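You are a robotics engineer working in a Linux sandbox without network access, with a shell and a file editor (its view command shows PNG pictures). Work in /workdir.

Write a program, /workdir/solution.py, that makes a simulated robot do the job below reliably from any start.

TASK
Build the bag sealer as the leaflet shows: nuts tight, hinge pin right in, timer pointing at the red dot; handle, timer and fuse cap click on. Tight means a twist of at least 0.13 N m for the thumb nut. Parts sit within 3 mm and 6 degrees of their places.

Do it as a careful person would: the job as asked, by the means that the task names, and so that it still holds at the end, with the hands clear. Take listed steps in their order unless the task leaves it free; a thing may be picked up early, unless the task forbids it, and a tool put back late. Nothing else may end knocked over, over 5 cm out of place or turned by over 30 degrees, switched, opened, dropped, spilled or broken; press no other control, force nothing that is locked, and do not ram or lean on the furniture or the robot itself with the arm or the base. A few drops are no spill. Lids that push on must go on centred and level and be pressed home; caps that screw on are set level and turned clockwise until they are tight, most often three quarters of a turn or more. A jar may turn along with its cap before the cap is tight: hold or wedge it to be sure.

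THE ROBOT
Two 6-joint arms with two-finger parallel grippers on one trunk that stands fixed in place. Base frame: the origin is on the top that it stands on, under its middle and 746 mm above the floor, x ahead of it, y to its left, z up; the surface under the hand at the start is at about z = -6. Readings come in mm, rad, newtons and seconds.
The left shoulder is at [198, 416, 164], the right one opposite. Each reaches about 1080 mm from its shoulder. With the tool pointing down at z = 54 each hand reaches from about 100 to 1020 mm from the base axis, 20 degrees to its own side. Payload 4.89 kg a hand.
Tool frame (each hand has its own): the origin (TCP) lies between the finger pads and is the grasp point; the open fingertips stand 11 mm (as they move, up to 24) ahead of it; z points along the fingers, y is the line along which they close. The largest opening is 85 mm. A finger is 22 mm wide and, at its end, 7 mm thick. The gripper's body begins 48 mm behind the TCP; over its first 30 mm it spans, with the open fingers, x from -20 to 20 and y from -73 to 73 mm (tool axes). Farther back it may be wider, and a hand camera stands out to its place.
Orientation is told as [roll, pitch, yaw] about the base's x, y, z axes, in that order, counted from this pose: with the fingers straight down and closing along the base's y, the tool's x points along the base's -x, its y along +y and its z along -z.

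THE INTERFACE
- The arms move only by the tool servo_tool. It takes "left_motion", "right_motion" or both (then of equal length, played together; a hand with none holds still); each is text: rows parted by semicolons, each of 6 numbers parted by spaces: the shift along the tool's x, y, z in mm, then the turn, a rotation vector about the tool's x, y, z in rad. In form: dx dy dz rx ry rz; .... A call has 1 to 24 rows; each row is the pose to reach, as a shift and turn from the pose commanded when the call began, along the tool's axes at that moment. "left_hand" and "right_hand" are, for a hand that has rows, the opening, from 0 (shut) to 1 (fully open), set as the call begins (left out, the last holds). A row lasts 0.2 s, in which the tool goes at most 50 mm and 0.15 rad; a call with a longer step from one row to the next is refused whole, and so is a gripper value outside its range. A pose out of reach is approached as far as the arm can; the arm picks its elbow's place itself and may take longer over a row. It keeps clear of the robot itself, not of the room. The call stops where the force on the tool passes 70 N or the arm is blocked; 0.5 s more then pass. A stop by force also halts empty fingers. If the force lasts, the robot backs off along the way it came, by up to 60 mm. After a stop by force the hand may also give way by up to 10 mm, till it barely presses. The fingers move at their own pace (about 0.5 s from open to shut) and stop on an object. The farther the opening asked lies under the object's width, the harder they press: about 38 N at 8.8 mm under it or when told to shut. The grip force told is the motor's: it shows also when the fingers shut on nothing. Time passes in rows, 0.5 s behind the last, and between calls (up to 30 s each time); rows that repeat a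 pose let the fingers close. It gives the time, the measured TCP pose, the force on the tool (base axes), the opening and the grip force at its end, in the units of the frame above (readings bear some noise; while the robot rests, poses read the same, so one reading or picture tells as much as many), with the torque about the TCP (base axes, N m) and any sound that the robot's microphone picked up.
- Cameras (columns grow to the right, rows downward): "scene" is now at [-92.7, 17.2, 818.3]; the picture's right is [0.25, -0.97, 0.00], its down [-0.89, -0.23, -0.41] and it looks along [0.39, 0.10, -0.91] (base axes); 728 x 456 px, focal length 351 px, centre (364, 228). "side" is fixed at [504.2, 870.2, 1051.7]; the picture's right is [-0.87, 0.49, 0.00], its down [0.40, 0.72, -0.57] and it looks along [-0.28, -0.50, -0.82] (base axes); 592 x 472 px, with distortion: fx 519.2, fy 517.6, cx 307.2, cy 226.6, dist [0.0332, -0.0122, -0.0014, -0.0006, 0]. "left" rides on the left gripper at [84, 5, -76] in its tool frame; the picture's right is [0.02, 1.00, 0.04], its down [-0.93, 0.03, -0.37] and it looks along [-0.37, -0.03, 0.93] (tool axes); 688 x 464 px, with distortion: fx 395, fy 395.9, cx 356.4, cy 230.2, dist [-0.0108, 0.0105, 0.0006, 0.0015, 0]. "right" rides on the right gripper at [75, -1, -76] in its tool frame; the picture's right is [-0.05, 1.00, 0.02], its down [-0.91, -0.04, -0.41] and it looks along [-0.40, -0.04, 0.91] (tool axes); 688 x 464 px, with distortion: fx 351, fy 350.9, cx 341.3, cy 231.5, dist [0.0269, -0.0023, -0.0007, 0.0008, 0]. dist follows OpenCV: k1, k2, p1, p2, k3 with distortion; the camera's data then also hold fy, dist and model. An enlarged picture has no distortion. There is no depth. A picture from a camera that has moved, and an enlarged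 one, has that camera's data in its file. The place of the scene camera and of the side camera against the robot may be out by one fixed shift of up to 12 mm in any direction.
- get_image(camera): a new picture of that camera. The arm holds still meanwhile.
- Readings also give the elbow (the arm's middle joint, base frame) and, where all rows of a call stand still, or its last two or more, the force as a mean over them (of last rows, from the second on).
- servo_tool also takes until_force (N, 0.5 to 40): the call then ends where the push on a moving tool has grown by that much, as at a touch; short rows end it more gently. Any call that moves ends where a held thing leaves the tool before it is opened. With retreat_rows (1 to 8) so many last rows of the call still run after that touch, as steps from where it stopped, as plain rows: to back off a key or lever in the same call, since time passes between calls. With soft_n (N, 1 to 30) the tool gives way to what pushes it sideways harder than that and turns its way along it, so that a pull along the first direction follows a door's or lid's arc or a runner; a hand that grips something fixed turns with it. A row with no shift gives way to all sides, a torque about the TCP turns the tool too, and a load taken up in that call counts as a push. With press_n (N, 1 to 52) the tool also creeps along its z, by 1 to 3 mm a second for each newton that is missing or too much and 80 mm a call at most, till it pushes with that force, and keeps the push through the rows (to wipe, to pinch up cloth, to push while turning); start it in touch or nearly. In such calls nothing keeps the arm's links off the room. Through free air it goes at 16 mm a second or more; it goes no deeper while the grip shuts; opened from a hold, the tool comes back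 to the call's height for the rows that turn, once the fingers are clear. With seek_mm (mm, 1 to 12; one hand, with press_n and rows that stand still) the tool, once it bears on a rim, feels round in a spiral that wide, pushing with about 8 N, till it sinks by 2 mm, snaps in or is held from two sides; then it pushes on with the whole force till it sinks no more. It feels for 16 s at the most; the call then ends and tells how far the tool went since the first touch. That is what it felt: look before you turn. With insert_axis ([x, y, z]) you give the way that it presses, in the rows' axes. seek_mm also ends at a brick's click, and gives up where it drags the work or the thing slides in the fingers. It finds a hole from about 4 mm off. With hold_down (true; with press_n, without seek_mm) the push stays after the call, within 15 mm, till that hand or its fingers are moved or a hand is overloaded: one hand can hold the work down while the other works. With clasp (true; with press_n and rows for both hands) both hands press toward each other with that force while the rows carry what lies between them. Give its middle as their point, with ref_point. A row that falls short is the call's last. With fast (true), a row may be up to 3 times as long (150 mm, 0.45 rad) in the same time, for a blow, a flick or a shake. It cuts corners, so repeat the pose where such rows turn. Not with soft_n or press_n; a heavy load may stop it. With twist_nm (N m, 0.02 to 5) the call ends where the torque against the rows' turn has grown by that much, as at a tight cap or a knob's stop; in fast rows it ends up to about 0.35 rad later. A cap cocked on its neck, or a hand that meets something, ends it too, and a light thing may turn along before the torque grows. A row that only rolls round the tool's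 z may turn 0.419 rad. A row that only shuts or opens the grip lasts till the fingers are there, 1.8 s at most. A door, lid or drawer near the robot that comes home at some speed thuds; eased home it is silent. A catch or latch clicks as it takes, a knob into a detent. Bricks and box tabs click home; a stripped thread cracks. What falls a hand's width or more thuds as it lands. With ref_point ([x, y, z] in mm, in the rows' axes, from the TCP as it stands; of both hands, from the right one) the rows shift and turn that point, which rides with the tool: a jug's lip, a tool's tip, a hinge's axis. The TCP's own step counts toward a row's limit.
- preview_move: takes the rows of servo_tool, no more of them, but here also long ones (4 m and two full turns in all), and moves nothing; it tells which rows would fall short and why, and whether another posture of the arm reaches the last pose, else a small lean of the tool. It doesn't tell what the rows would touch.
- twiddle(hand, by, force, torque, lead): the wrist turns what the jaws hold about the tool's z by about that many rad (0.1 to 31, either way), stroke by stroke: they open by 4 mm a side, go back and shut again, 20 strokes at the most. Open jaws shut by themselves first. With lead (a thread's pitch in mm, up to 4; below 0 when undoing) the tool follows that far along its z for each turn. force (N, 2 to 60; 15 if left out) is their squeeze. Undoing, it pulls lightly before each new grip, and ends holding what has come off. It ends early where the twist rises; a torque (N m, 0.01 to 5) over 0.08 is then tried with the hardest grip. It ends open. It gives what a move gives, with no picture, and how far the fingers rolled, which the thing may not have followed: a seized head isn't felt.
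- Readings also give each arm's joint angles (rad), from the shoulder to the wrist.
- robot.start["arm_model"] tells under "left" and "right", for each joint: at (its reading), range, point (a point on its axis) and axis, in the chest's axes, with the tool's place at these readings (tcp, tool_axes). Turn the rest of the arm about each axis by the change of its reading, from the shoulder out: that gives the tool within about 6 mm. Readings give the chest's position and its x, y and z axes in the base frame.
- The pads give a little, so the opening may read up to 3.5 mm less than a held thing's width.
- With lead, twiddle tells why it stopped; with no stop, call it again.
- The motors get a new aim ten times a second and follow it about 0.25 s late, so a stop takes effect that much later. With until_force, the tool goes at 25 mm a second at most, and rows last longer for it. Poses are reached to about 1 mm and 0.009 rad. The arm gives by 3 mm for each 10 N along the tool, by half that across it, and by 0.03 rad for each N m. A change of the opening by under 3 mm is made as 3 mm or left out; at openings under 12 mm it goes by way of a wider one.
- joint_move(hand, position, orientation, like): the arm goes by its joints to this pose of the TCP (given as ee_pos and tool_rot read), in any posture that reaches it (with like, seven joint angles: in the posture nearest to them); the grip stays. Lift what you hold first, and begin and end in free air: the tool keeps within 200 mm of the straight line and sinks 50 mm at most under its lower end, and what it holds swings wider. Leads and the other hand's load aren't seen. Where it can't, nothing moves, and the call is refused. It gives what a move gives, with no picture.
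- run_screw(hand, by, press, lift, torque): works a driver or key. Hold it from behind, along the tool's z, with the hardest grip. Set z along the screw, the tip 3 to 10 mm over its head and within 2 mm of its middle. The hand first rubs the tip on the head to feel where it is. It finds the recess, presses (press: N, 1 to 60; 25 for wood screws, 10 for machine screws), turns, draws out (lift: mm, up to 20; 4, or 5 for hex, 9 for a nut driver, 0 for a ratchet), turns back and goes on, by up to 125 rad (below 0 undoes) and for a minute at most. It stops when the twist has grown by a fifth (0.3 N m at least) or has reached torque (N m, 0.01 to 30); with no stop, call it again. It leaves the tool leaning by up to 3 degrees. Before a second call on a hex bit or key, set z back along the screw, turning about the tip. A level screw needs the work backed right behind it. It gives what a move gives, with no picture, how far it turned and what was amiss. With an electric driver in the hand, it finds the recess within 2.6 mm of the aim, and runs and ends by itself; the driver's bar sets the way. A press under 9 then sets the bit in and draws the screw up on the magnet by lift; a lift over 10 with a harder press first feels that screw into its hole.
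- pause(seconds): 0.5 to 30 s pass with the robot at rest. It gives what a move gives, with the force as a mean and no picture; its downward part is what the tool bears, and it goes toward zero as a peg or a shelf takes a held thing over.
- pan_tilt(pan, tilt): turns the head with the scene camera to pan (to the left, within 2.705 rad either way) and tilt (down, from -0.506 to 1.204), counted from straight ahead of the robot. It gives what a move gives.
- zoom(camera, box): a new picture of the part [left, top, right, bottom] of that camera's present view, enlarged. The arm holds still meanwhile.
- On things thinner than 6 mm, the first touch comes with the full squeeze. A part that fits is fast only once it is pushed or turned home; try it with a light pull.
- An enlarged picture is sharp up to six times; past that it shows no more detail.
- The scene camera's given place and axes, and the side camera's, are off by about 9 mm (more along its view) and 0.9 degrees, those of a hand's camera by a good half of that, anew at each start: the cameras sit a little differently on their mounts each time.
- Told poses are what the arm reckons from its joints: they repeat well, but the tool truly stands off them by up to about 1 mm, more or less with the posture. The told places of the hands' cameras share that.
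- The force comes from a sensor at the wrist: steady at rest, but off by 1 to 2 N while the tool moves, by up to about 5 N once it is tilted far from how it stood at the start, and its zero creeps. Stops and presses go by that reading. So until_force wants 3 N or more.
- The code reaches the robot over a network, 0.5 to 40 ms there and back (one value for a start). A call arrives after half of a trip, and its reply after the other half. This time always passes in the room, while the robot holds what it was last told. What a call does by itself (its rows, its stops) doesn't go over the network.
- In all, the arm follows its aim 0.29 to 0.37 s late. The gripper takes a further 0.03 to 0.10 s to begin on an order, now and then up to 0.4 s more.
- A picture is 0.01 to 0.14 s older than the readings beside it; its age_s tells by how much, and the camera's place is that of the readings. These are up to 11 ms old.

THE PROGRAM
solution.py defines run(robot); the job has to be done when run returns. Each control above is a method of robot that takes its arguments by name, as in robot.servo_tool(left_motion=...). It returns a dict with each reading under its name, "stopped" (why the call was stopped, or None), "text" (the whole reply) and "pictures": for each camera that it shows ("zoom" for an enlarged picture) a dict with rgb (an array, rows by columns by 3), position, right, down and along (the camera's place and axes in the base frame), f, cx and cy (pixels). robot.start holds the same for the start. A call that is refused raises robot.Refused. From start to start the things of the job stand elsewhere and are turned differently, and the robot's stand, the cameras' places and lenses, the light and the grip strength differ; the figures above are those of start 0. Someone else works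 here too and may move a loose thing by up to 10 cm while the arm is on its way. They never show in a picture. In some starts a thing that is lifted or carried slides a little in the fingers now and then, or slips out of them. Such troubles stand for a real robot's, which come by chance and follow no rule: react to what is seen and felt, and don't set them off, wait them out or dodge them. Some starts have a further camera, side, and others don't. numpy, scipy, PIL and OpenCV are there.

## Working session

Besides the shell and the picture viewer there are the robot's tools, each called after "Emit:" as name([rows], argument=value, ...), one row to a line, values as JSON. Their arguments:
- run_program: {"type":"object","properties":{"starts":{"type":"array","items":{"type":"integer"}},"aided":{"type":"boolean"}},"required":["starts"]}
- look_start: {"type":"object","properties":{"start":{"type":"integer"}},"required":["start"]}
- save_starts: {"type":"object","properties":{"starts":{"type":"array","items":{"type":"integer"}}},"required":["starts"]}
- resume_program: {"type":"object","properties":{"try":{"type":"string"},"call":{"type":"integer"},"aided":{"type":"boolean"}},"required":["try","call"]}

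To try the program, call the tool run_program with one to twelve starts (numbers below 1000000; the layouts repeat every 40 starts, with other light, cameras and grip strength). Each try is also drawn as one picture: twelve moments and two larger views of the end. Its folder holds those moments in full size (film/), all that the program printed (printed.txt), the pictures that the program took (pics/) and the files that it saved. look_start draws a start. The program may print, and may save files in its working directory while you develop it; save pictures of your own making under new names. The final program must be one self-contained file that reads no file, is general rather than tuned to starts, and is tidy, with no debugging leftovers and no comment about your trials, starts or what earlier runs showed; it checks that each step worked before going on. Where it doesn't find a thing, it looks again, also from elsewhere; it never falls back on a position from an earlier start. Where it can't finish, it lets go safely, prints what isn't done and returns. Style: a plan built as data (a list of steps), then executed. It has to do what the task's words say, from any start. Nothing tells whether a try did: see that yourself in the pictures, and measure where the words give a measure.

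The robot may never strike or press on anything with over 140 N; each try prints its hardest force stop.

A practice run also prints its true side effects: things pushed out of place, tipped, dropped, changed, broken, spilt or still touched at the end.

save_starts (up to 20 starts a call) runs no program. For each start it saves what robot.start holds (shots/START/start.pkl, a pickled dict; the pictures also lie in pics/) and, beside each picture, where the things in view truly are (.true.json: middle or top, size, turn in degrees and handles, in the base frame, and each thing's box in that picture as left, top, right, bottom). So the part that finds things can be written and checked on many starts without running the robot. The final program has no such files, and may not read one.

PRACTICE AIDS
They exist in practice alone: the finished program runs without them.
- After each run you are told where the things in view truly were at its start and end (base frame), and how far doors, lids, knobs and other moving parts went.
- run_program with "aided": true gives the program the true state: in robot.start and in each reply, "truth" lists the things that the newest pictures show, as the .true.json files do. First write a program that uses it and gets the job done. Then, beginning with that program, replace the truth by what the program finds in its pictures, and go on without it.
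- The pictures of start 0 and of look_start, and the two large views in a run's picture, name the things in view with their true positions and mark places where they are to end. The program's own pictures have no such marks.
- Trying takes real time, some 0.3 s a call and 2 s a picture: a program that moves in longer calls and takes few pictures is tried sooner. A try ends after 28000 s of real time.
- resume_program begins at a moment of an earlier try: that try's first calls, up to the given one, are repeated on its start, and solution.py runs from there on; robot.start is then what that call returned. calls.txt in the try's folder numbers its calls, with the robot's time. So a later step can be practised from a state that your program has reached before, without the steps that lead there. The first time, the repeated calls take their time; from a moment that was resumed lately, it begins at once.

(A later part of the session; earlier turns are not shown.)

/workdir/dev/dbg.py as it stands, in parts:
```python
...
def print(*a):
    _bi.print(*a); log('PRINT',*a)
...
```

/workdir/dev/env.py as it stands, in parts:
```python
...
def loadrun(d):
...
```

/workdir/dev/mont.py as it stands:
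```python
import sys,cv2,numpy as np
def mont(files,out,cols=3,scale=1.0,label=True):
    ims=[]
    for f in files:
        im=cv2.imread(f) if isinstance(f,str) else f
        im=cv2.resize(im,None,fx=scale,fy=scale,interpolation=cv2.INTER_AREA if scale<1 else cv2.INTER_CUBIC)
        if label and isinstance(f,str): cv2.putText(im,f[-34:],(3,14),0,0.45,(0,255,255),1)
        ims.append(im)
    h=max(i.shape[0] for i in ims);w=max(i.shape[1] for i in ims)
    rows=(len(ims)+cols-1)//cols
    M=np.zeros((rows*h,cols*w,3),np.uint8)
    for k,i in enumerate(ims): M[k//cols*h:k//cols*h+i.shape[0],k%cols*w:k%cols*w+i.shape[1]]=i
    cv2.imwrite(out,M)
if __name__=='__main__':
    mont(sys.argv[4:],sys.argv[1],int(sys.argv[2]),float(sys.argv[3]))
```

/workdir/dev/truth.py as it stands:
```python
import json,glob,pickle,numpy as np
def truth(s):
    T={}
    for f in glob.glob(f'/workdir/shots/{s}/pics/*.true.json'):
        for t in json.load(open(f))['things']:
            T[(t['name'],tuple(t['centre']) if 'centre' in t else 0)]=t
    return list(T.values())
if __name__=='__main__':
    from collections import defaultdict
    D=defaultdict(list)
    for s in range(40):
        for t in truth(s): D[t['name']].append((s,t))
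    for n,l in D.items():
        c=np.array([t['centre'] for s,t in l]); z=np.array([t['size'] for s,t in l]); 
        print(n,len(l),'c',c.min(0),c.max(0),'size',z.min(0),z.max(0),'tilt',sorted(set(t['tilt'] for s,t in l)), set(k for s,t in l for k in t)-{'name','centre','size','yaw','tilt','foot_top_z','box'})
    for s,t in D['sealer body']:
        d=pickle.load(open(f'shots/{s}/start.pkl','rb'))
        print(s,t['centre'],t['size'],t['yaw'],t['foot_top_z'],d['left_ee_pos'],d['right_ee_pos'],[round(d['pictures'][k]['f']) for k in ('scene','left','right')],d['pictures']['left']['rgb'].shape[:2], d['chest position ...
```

```bash
cd /workdir; grep -E "twidd" runs/010_start24/log.txt | cut -c1-420; grep -A70 "======= ceramic" runs/010_start24/log.txt | grep -v "body" | tail -42| cut -c1-260; cd dev; python3 -c "
exec(open('env.py').read())
m=loadrun('010_start24'); M=m['meta']
idx=[i for i,x in enumerate(M) if x['tag']=='ceramic fuse']; print(idx)
mont([M[i]['file'] for i in idx][6:18],'/workdir/pics/m3.png',4,0.6)
"
```

```text
   #345 t=412.5 twidd hand=right by=25 force=20 torque=0.2 lead=0.8 r n=1 p=[339.0,184.9,83.9] r=[-0.024,-0.007,-1.707] F=[0.4,0.7,-0.3] T=[-0.11,0.05,0.02] gap=25.6/0.1 fingers rolled: 18.326 | strokes: 7
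   #346 t=481.7 twidd hand=right by=25 force=20 torque=0.2 lead=0.8 r n=1 p=[338.8,184.3,81.5] r=[-0.024,0.002,-1.716] F=[-0.4,0.6,0.0] T=[-0.11,-0.09,0.0] gap=25.6/0.1 fingers rolled: 18.85 | strokes: 7
   #347 t=505.1 twidd hand=right by=25 force=20 torque=0.2 lead=0.8 r n=1 p=[338.3,184.4,81.7] r=[0.012,0.023,0.181] F=[-0.6,0.6,-0.3] T=[-0.08,-0.1,0.0] gap=25.6/0.0 fingers rolled: 1.833 | strokes: 3 | stopped: the twist at the wrist rose to the torque asked for
   #384 t=578.3 twidd hand=right by=25 force=20 torque=0.2 lead=0.8 r n=1 p=[397.3,59.6,95.9] r=[0.116,-0.157,-0.525] F=[-0.2,0.6,1.4] T=[-0.1,-0.01,-0.01] gap=0.0/33.1 fingers rolled: 7.418 | strokes: 4 | stopped: the grip shut on nothing
   #385 t=580.4 twidd hand=right by=25 force=20 torque=0.2 lead=0.8 r n=1 p=[397.3,59.6,95.9] r=[0.116,-0.157,-0.525] F=[0.0,0.5,1.0] T=[-0.07,0.0,0.01] gap=0.0/33.1 fingers rolled: 0.0 | strokes: 0 | stopped: the jaws are shut, and hold nothing
   #386 t=582.5 twidd hand=right by=25 force=20 torque=0.2 lead=0.8 r n=1 p=[397.3,59.6,95.9] r=[0.116,-0.157,-0.525] F=[0.2,0.8,1.0] T=[-0.11,0.04,0.0] gap=0.0/33.5 fingers rolled: 0.0 | strokes: 0 | stopped: the jaws are shut, and hold nothing
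   #387 t=584.6 twidd hand=right by=25 force=20 torque=0.2 lead=0.8 r n=1 p=[397.3,59.6,95.9] r=[0.116,-0.157,-0.525] F=[0.2,0.4,1.3] T=[-0.07,0.04,0.0] gap=0.0/32.8 fingers rolled: 0.0 | strokes: 0 | stopped: the jaws are shut, and hold nothing
   #431 t=697.3 twidd hand=left by=25 force=20 torque=0.2 lead=0.8 l n=1 p=[360.4,53.5,86.2] r=[-0.038,-0.056,3.032] F=[0.5,0.1,0.2] T=[0.01,0.08,0.01] gap=25.6/0.1 fingers rolled: 18.326 | strokes: 7
   #432 t=756.5 twidd hand=left by=25 force=20 torque=0.2 lead=0.8 l n=1 p=[359.1,53.2,84.6] r=[-0.047,-0.049,3.023] F=[0.5,0.2,0.3] T=[0.01,0.1,0.02] gap=25.6/0.1 fingers rolled: 15.708 | strokes: 6
   #433 t=790.2 twidd hand=left by=25 force=20 torque=0.2 lead=0.8 l n=1 p=[359.2,53.5,83.2] r=[-0.011,0.075,-1.115] F=[1.0,-0.4,0.5] T=[0.07,0.17,0.02] gap=25.6/0.0 fingers rolled: 4.887 | strokes: 4 | stopped: the twist at the wrist rose to the torque asked for
   #474 t=882.7 twidd hand=right by=25 force=20 torque=0.2 lead=0.8 r n=1 p=[378.3,191.2,95.2] r=[0.117,-0.183,-0.49] F=[0.2,0.6,1.2] T=[-0.11,0.06,0.02] gap=0.0/32.7 fingers rolled: 10.402 | strokes: 5 | stopped: the grip shut on nothing
   #475 t=884.8 twidd hand=right by=25 force=20 torque=0.2 lead=0.8 r n=1 p=[378.3,191.2,95.3] r=[0.117,-0.183,-0.49] F=[0.4,1.1,1.0] T=[-0.16,0.06,0.0] gap=0.0/33.4 fingers rolled: 0.0 | strokes: 0 | stopped: the jaws are shut, and hold nothing
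   #476 t=886.9 twidd hand=right by=25 force=20 torque=0.2 lead=0.8 r n=1 p=[378.3,191.2,95.3] r=[0.117,-0.183,-0.49] F=[-0.1,0.4,1.0] T=[-0.04,0.0,0.02] gap=0.0/33.0 fingers rolled: 0.0 | strokes: 0 | stopped: the jaws are shut, and hold nothing
   #477 t=889.0 twidd hand=right by=25 force=20 torque=0.2 lead=0.8 r n=1 p=[378.3,191.2,95.3] r=[0.117,-0.183,-0.49] F=[0.1,1.0,1.2] T=[-0.14,0.03,0.0] gap=0.0/32.9 fingers rolled: 0.0 | strokes: 0 | stopped: the jaws are shut, and hold nothing
   pic 246 left [323, 150, 593, 332]
  hold 0.868 156 [-0.09  0.42  0.23  0.37 -0.51  0.01]
   #503 t=923.4 servo r n=3 p=[301.6,212.7,111.9] r=[0.005,0.01,0.914] F=[-0.2,0.2,0.7] T=[-0.04,-0.05,0.01] gap=5.6/39.2 
   pic 247 right [196, 268, 436, 430]
   pic 248 right [0, 0, 604, 408]
   pic 249 left [277, 194, 392, 271]
   pic 250 left [325, 150, 594, 332]
  hold 0.838 168 [-0.01 -0.26 -0.36 -0.34  0.26 -0.01]
   #508 t=924.7 servo r n=2 p=[301.6,212.6,112.0] r=[0.005,0.01,0.914] F=[-0.3,0.0,0.3] T=[0.0,-0.06,0.01] gap=5.6/39.4 
   #509 t=925.7 servo r n=2 p=[301.3,212.5,111.9] r=[-0.004,0.004,0.915] F=[0.6,-0.1,0.2] T=[0.02,0.08,0.0] gap=5.6/39.1 
   #510 t=927.6 servo until_force=5 r n=11 p=[301.4,213.1,105.1] r=[-0.004,0.004,0.915] F=[0.6,0.2,0.7] T=[0.0,0.05,0.02] gap=5.6/39.1 stopped in row 7 (right hand): the force on the tool changed by as much as was asked; the commanded pose now lies on the row'
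SET IN ceramic fuse short 9.784 left 13.71 [-0.52  0.24 23.5 ] [ 0.24 -0.02 -0.15]
   #511 t=929.0 servo hand=13.0 r n=3 p=[301.4,213.1,105.1] r=[-0.004,0.004,0.915] F=[0.6,0.3,0.5] T=[-0.05,0.06,0.02] gap=12.8/0.1 
   #512 t=930.2 servo r n=3 p=[301.5,212.5,140.0] r=[-0.004,0.004,0.915] F=[-0.3,0.4,0.2] T=[-0.06,-0.04,0.0] gap=12.8/0.0 
   pic 251 right [237, 224, 406, 337]
   pic 252 right [0, 0, 518, 349]
   pic 253 left [277, 186, 392, 263]
   pic 254 left [324, 151, 594, 332]
INSPECT ceramic fuse 0.865 364 [-0.45  0.34 23.42] [ 0.   -0.33 -0.16]
   #517 t=931.8 servo r n=1 p=[301.4,212.8,142.5] r=[-0.004,0.002,0.915] F=[0.0,0.3,-0.1] T=[-0.04,-0.02,-0.01] gap=12.8/0.0 
   #518 t=933.0 servo hand=0.0 r n=2 p=[301.4,212.8,142.4] r=[-0.004,0.004,0.915] F=[0.1,0.9,0.2] T=[-0.12,0.0,0.0] gap=0.0/32.8 
   #519 t=933.8 servo r n=1 p=[301.4,211.8,123.4] r=[-0.004,0.004,0.915] F=[0.1,0.2,0.9] T=[-0.02,0.0,0.0] gap=0.0/32.9 
   #520 t=935.7 servo until_force=8 r n=11 p=[301.4,212.8,114.4] r=[-0.004,0.0,0.915] F=[0.7,0.6,0.8] T=[-0.08,0.07,-0.01] gap=0.0/33.2 stopped in row 7 (right hand): the force on the tool changed by as much as was asked; the commanded pose now lies on the row
PRESS 100.67 [0.7 0.6 0.8]
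   #521 t=936.5 servo r n=1 p=[301.0,211.7,152.3] r=[0.003,0.005,0.914] F=[0.5,0.1,-0.6] T=[-0.02,0.04,0.0] gap=0.0/32.8 
   pic 255 right [244, 214, 399, 318]
   pic 256 right [0, 0, 495, 334]
   pic 257 left [277, 186, 392, 264]
   pic 258 left [324, 150, 594, 332]
INSPECT ceramic fuse 0.87 352 [-0.78  0.38 20.64] [-0.34 -2.3  -0.18]
======= timer knob
choice 1.401 left 24.228 33 [0.  0.  1.5] cpu 0.106
   #526 t=942.9 servo hand=60.0 l n=24 p=[393.6,408.6,160.2] r=[-0.342,-0.274,-0.171] F=[-0.1,-0.7,0.8] T=[0.12,0.03,0.03] gap=60.0/0.1 
   #527 t=947.3 servo hand=60.0 l n=19 p=[386.0,458.8,115.9] r=[-0.497,-0.005,1.22] F=[-0.2,-1.0,0.5] T=[0.15,0.03,0.05] gap=60.0/0.0 
   pic 259 left [303, 107, 454, 208]
   #529 t=948.9 servo l n=5 p=[433.7,425.1,85.4] r=[-0.002,-0.011,1.222] F=[0.2,0.1,0.2] T=[0.03,0.06,0.01] gap=60.0/0.0 
   pic 260 left [312, 176, 473, 284]
pick fit 0.858 292 [ 1.15  0.7  -0.12 -0.08 -0.05  0.  ] z 8.066
   #531 t=949.8 servo hand=33.0 l n=1 p=[434.4,426.1,47.0] r=[-0.004,-0.002,1.222] F=[0.4,-0.3,0.8] T=[0.07,0.09,-0.01] gap=33.2/0.0 
   #532 t=950.8 servo l n=2 p=[434.4,426.2,47.0] r=[-0.004,-0.004,1.222] F=[0.9,-0.3,1.1] T=[0.08,0.16,-0.01] gap=33.2/0.1 
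   #533 t=951.8 servo l n=2 p=[434.3,426.2,46.2] r=[-0.002,-0.002,1.222] F=[0.4,0.4,0.3] T=[-0.02,0.09,0.01] gap=33.2/0.0 
   #534 t=953.4 servo until_force=4.5 l n=5 p=[434.9,426.2,29.3] r=[-0.002,-0.002,1.222] F=[0.6,-0.3,0.4] T=[0.07,0.11,0.01] gap=33.2/0.1 
[241, 242, 243, 244, 245, 246, 247, 248, 249, 250, 251, 252, 253, 254, 255, 256, 257, 258]
```

View /workdir/pics/m3.png

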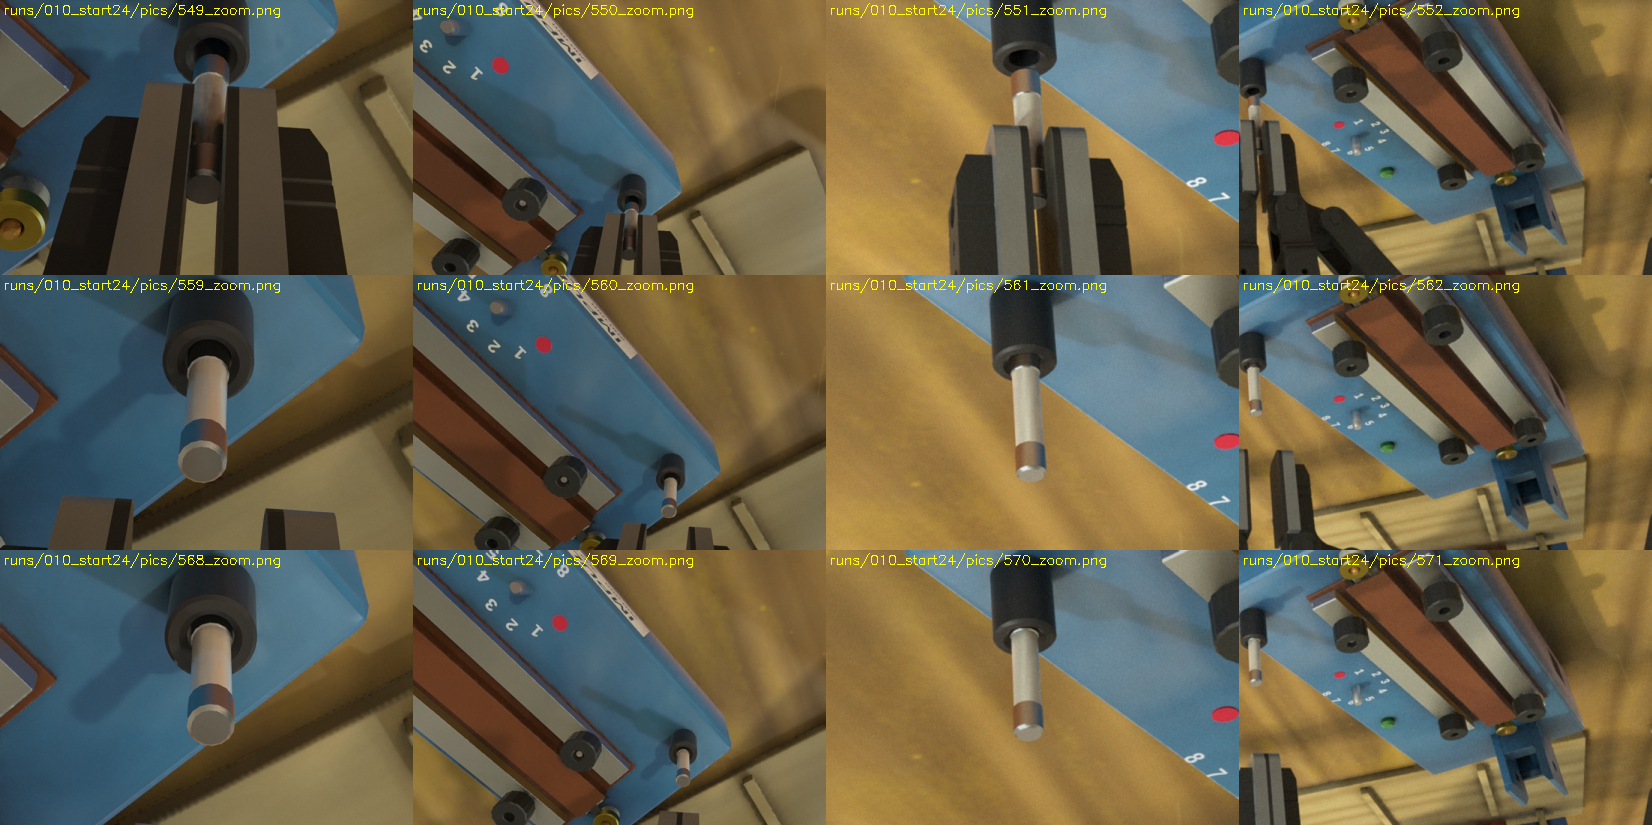

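```bash
cd /workdir; grep -B12 -E "#(345|431) " runs/010_start24/log.txt | grep "#" | cut -c1-130; python3 - <<'EOF'
import pickle
m=pickle.load(open('/workdir/runs/010_start24/meta.pkl','rb'))
for x in m['meta']:
    if x['call'] in (341,342,343,344,350,351,427,428,429,430,436,437): print(x['call'],x['now']['left_joint angles'][6],x['now']['right_joint angles'][6])
d=pickle.load(open('/workdir/shots/0/start.pkl','rb')); print([j['range'] for j in d['arm_model']['right']['joints']] if 'joints' in d['arm_model']['right'] else d['arm_model']['right'])
EOF
grep -i -m5 "sound\|heard\|thud\|click" runs/010_start24/log.txt | cut -c1-300; awk '/#/{n++} END{print n}' runs/010_start24/log.txt; grep -A1 "=======" runs/010_start24/log.txt >/dev/null; grep -A2 "=======" runs/010_start24/log.txt | grep -o "t=[0-9.]*" | tr '\n' ' '
```

```text
   #337 t=348.4 servo r n=2 p=[339.9,185.0,93.9] r=[0.009,0.032,0.923] F=[0.3,0.5,-0.3] T=[-0.08,0.04,0.01] gap=16.4/29.7 
   #338 t=349.4 servo r n=2 p=[339.9,185.0,93.9] r=[0.009,0.032,0.923] F=[0.0,0.3,-0.5] T=[-0.07,0.01,-0.01] gap=16.4/30.0 
   #339 t=350.4 servo r n=2 p=[339.8,185.0,93.9] r=[0.009,0.032,0.923] F=[0.1,0.8,-0.5] T=[-0.14,0.03,0.0] gap=16.4/29.7 
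   #340 t=352.3 servo until_force=5 r n=7 p=[339.3,185.2,85.9] r=[0.009,0.032,0.923] F=[0.4,1.1,0.4] T=[-0.16,0.04,0.01] gap=16.4/
   #345 t=412.5 twidd hand=right by=25 force=20 torque=0.2 lead=0.8 r n=1 p=[339.0,184.9,83.9] r=[-0.024,-0.007,-1.707] F=[0.4,0.7
   #425 t=635.0 servo l n=2 p=[360.3,53.7,95.7] r=[-0.005,0.075,-0.628] F=[0.5,-0.3,0.2] T=[0.08,0.11,0.0] gap=16.8/31.1 
   #426 t=636.7 servo until_force=5 l n=7 p=[360.2,54.0,88.1] r=[-0.005,0.075,-0.628] F=[0.1,0.0,0.8] T=[-0.01,0.08,0.03] gap=16.8
   #431 t=697.3 twidd hand=left by=25 force=20 torque=0.2 lead=0.8 l n=1 p=[360.4,53.5,86.2] r=[-0.038,-0.056,3.032] F=[0.5,0.1,0.
341 -2.396 0.009
342 -2.396 0.009
343 -2.396 0.009
344 -2.396 0.009
350 -2.396 0.745
351 -2.396 0.745
427 -0.033 -1.922
428 -0.033 -1.922
429 -0.033 -1.922
430 -0.033 -1.922
436 -0.499 -1.922
437 -0.499 -1.922
{'at': [0.65764, 0.06213, 0.0, 1.50587, 1.5687, 1.5708, 0.65816], 'range': [[-2.96706, 2.96706], [-1.65806, 1.95477], [0.0, 0.0], [0.03491, 2.86234], [-1.15192, 4.76475], [-2.96706, 2.96706], [-3.05433, 3.05433]], 'point': [[60.0, -420.0, 0.0], [-24.4, -310.8, 0.0], [-24.4, -310.8, 0.0], [76.6, -398.3, 424.2], [386.9, -158.7, 425.3], [309.2, -58.2, 425.3], [388.4, 3.0, 325.3]], 'axis': [[0.0, 0.0, 1.0], [-0.6112, 0.7914, 0.0], [0.0, 0.0, 0.0], [-0.6112, 0.7914, 0.0], [0.6112, -0.7914, 0.0], [-0.7914, -0.6112, -0.0006], [0.0004, 0.0004, -1.0]], 'slides': [False, False, False, False, False, False, False], 'tcp': [388.5, 3.0, 183.3], 'tool_axes': [[-1.0, 0.0006, -0.0004], [0.0006, 1.0, 0.0004], [0.0004, 0.0004, -1.0]]}
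275
t=101.7 t=139.1 t=174.3 t=225.8 t=271.7 t=325.1 t=510.9 t=593.6 t=797.8 t=903.1 t=942.9 
```

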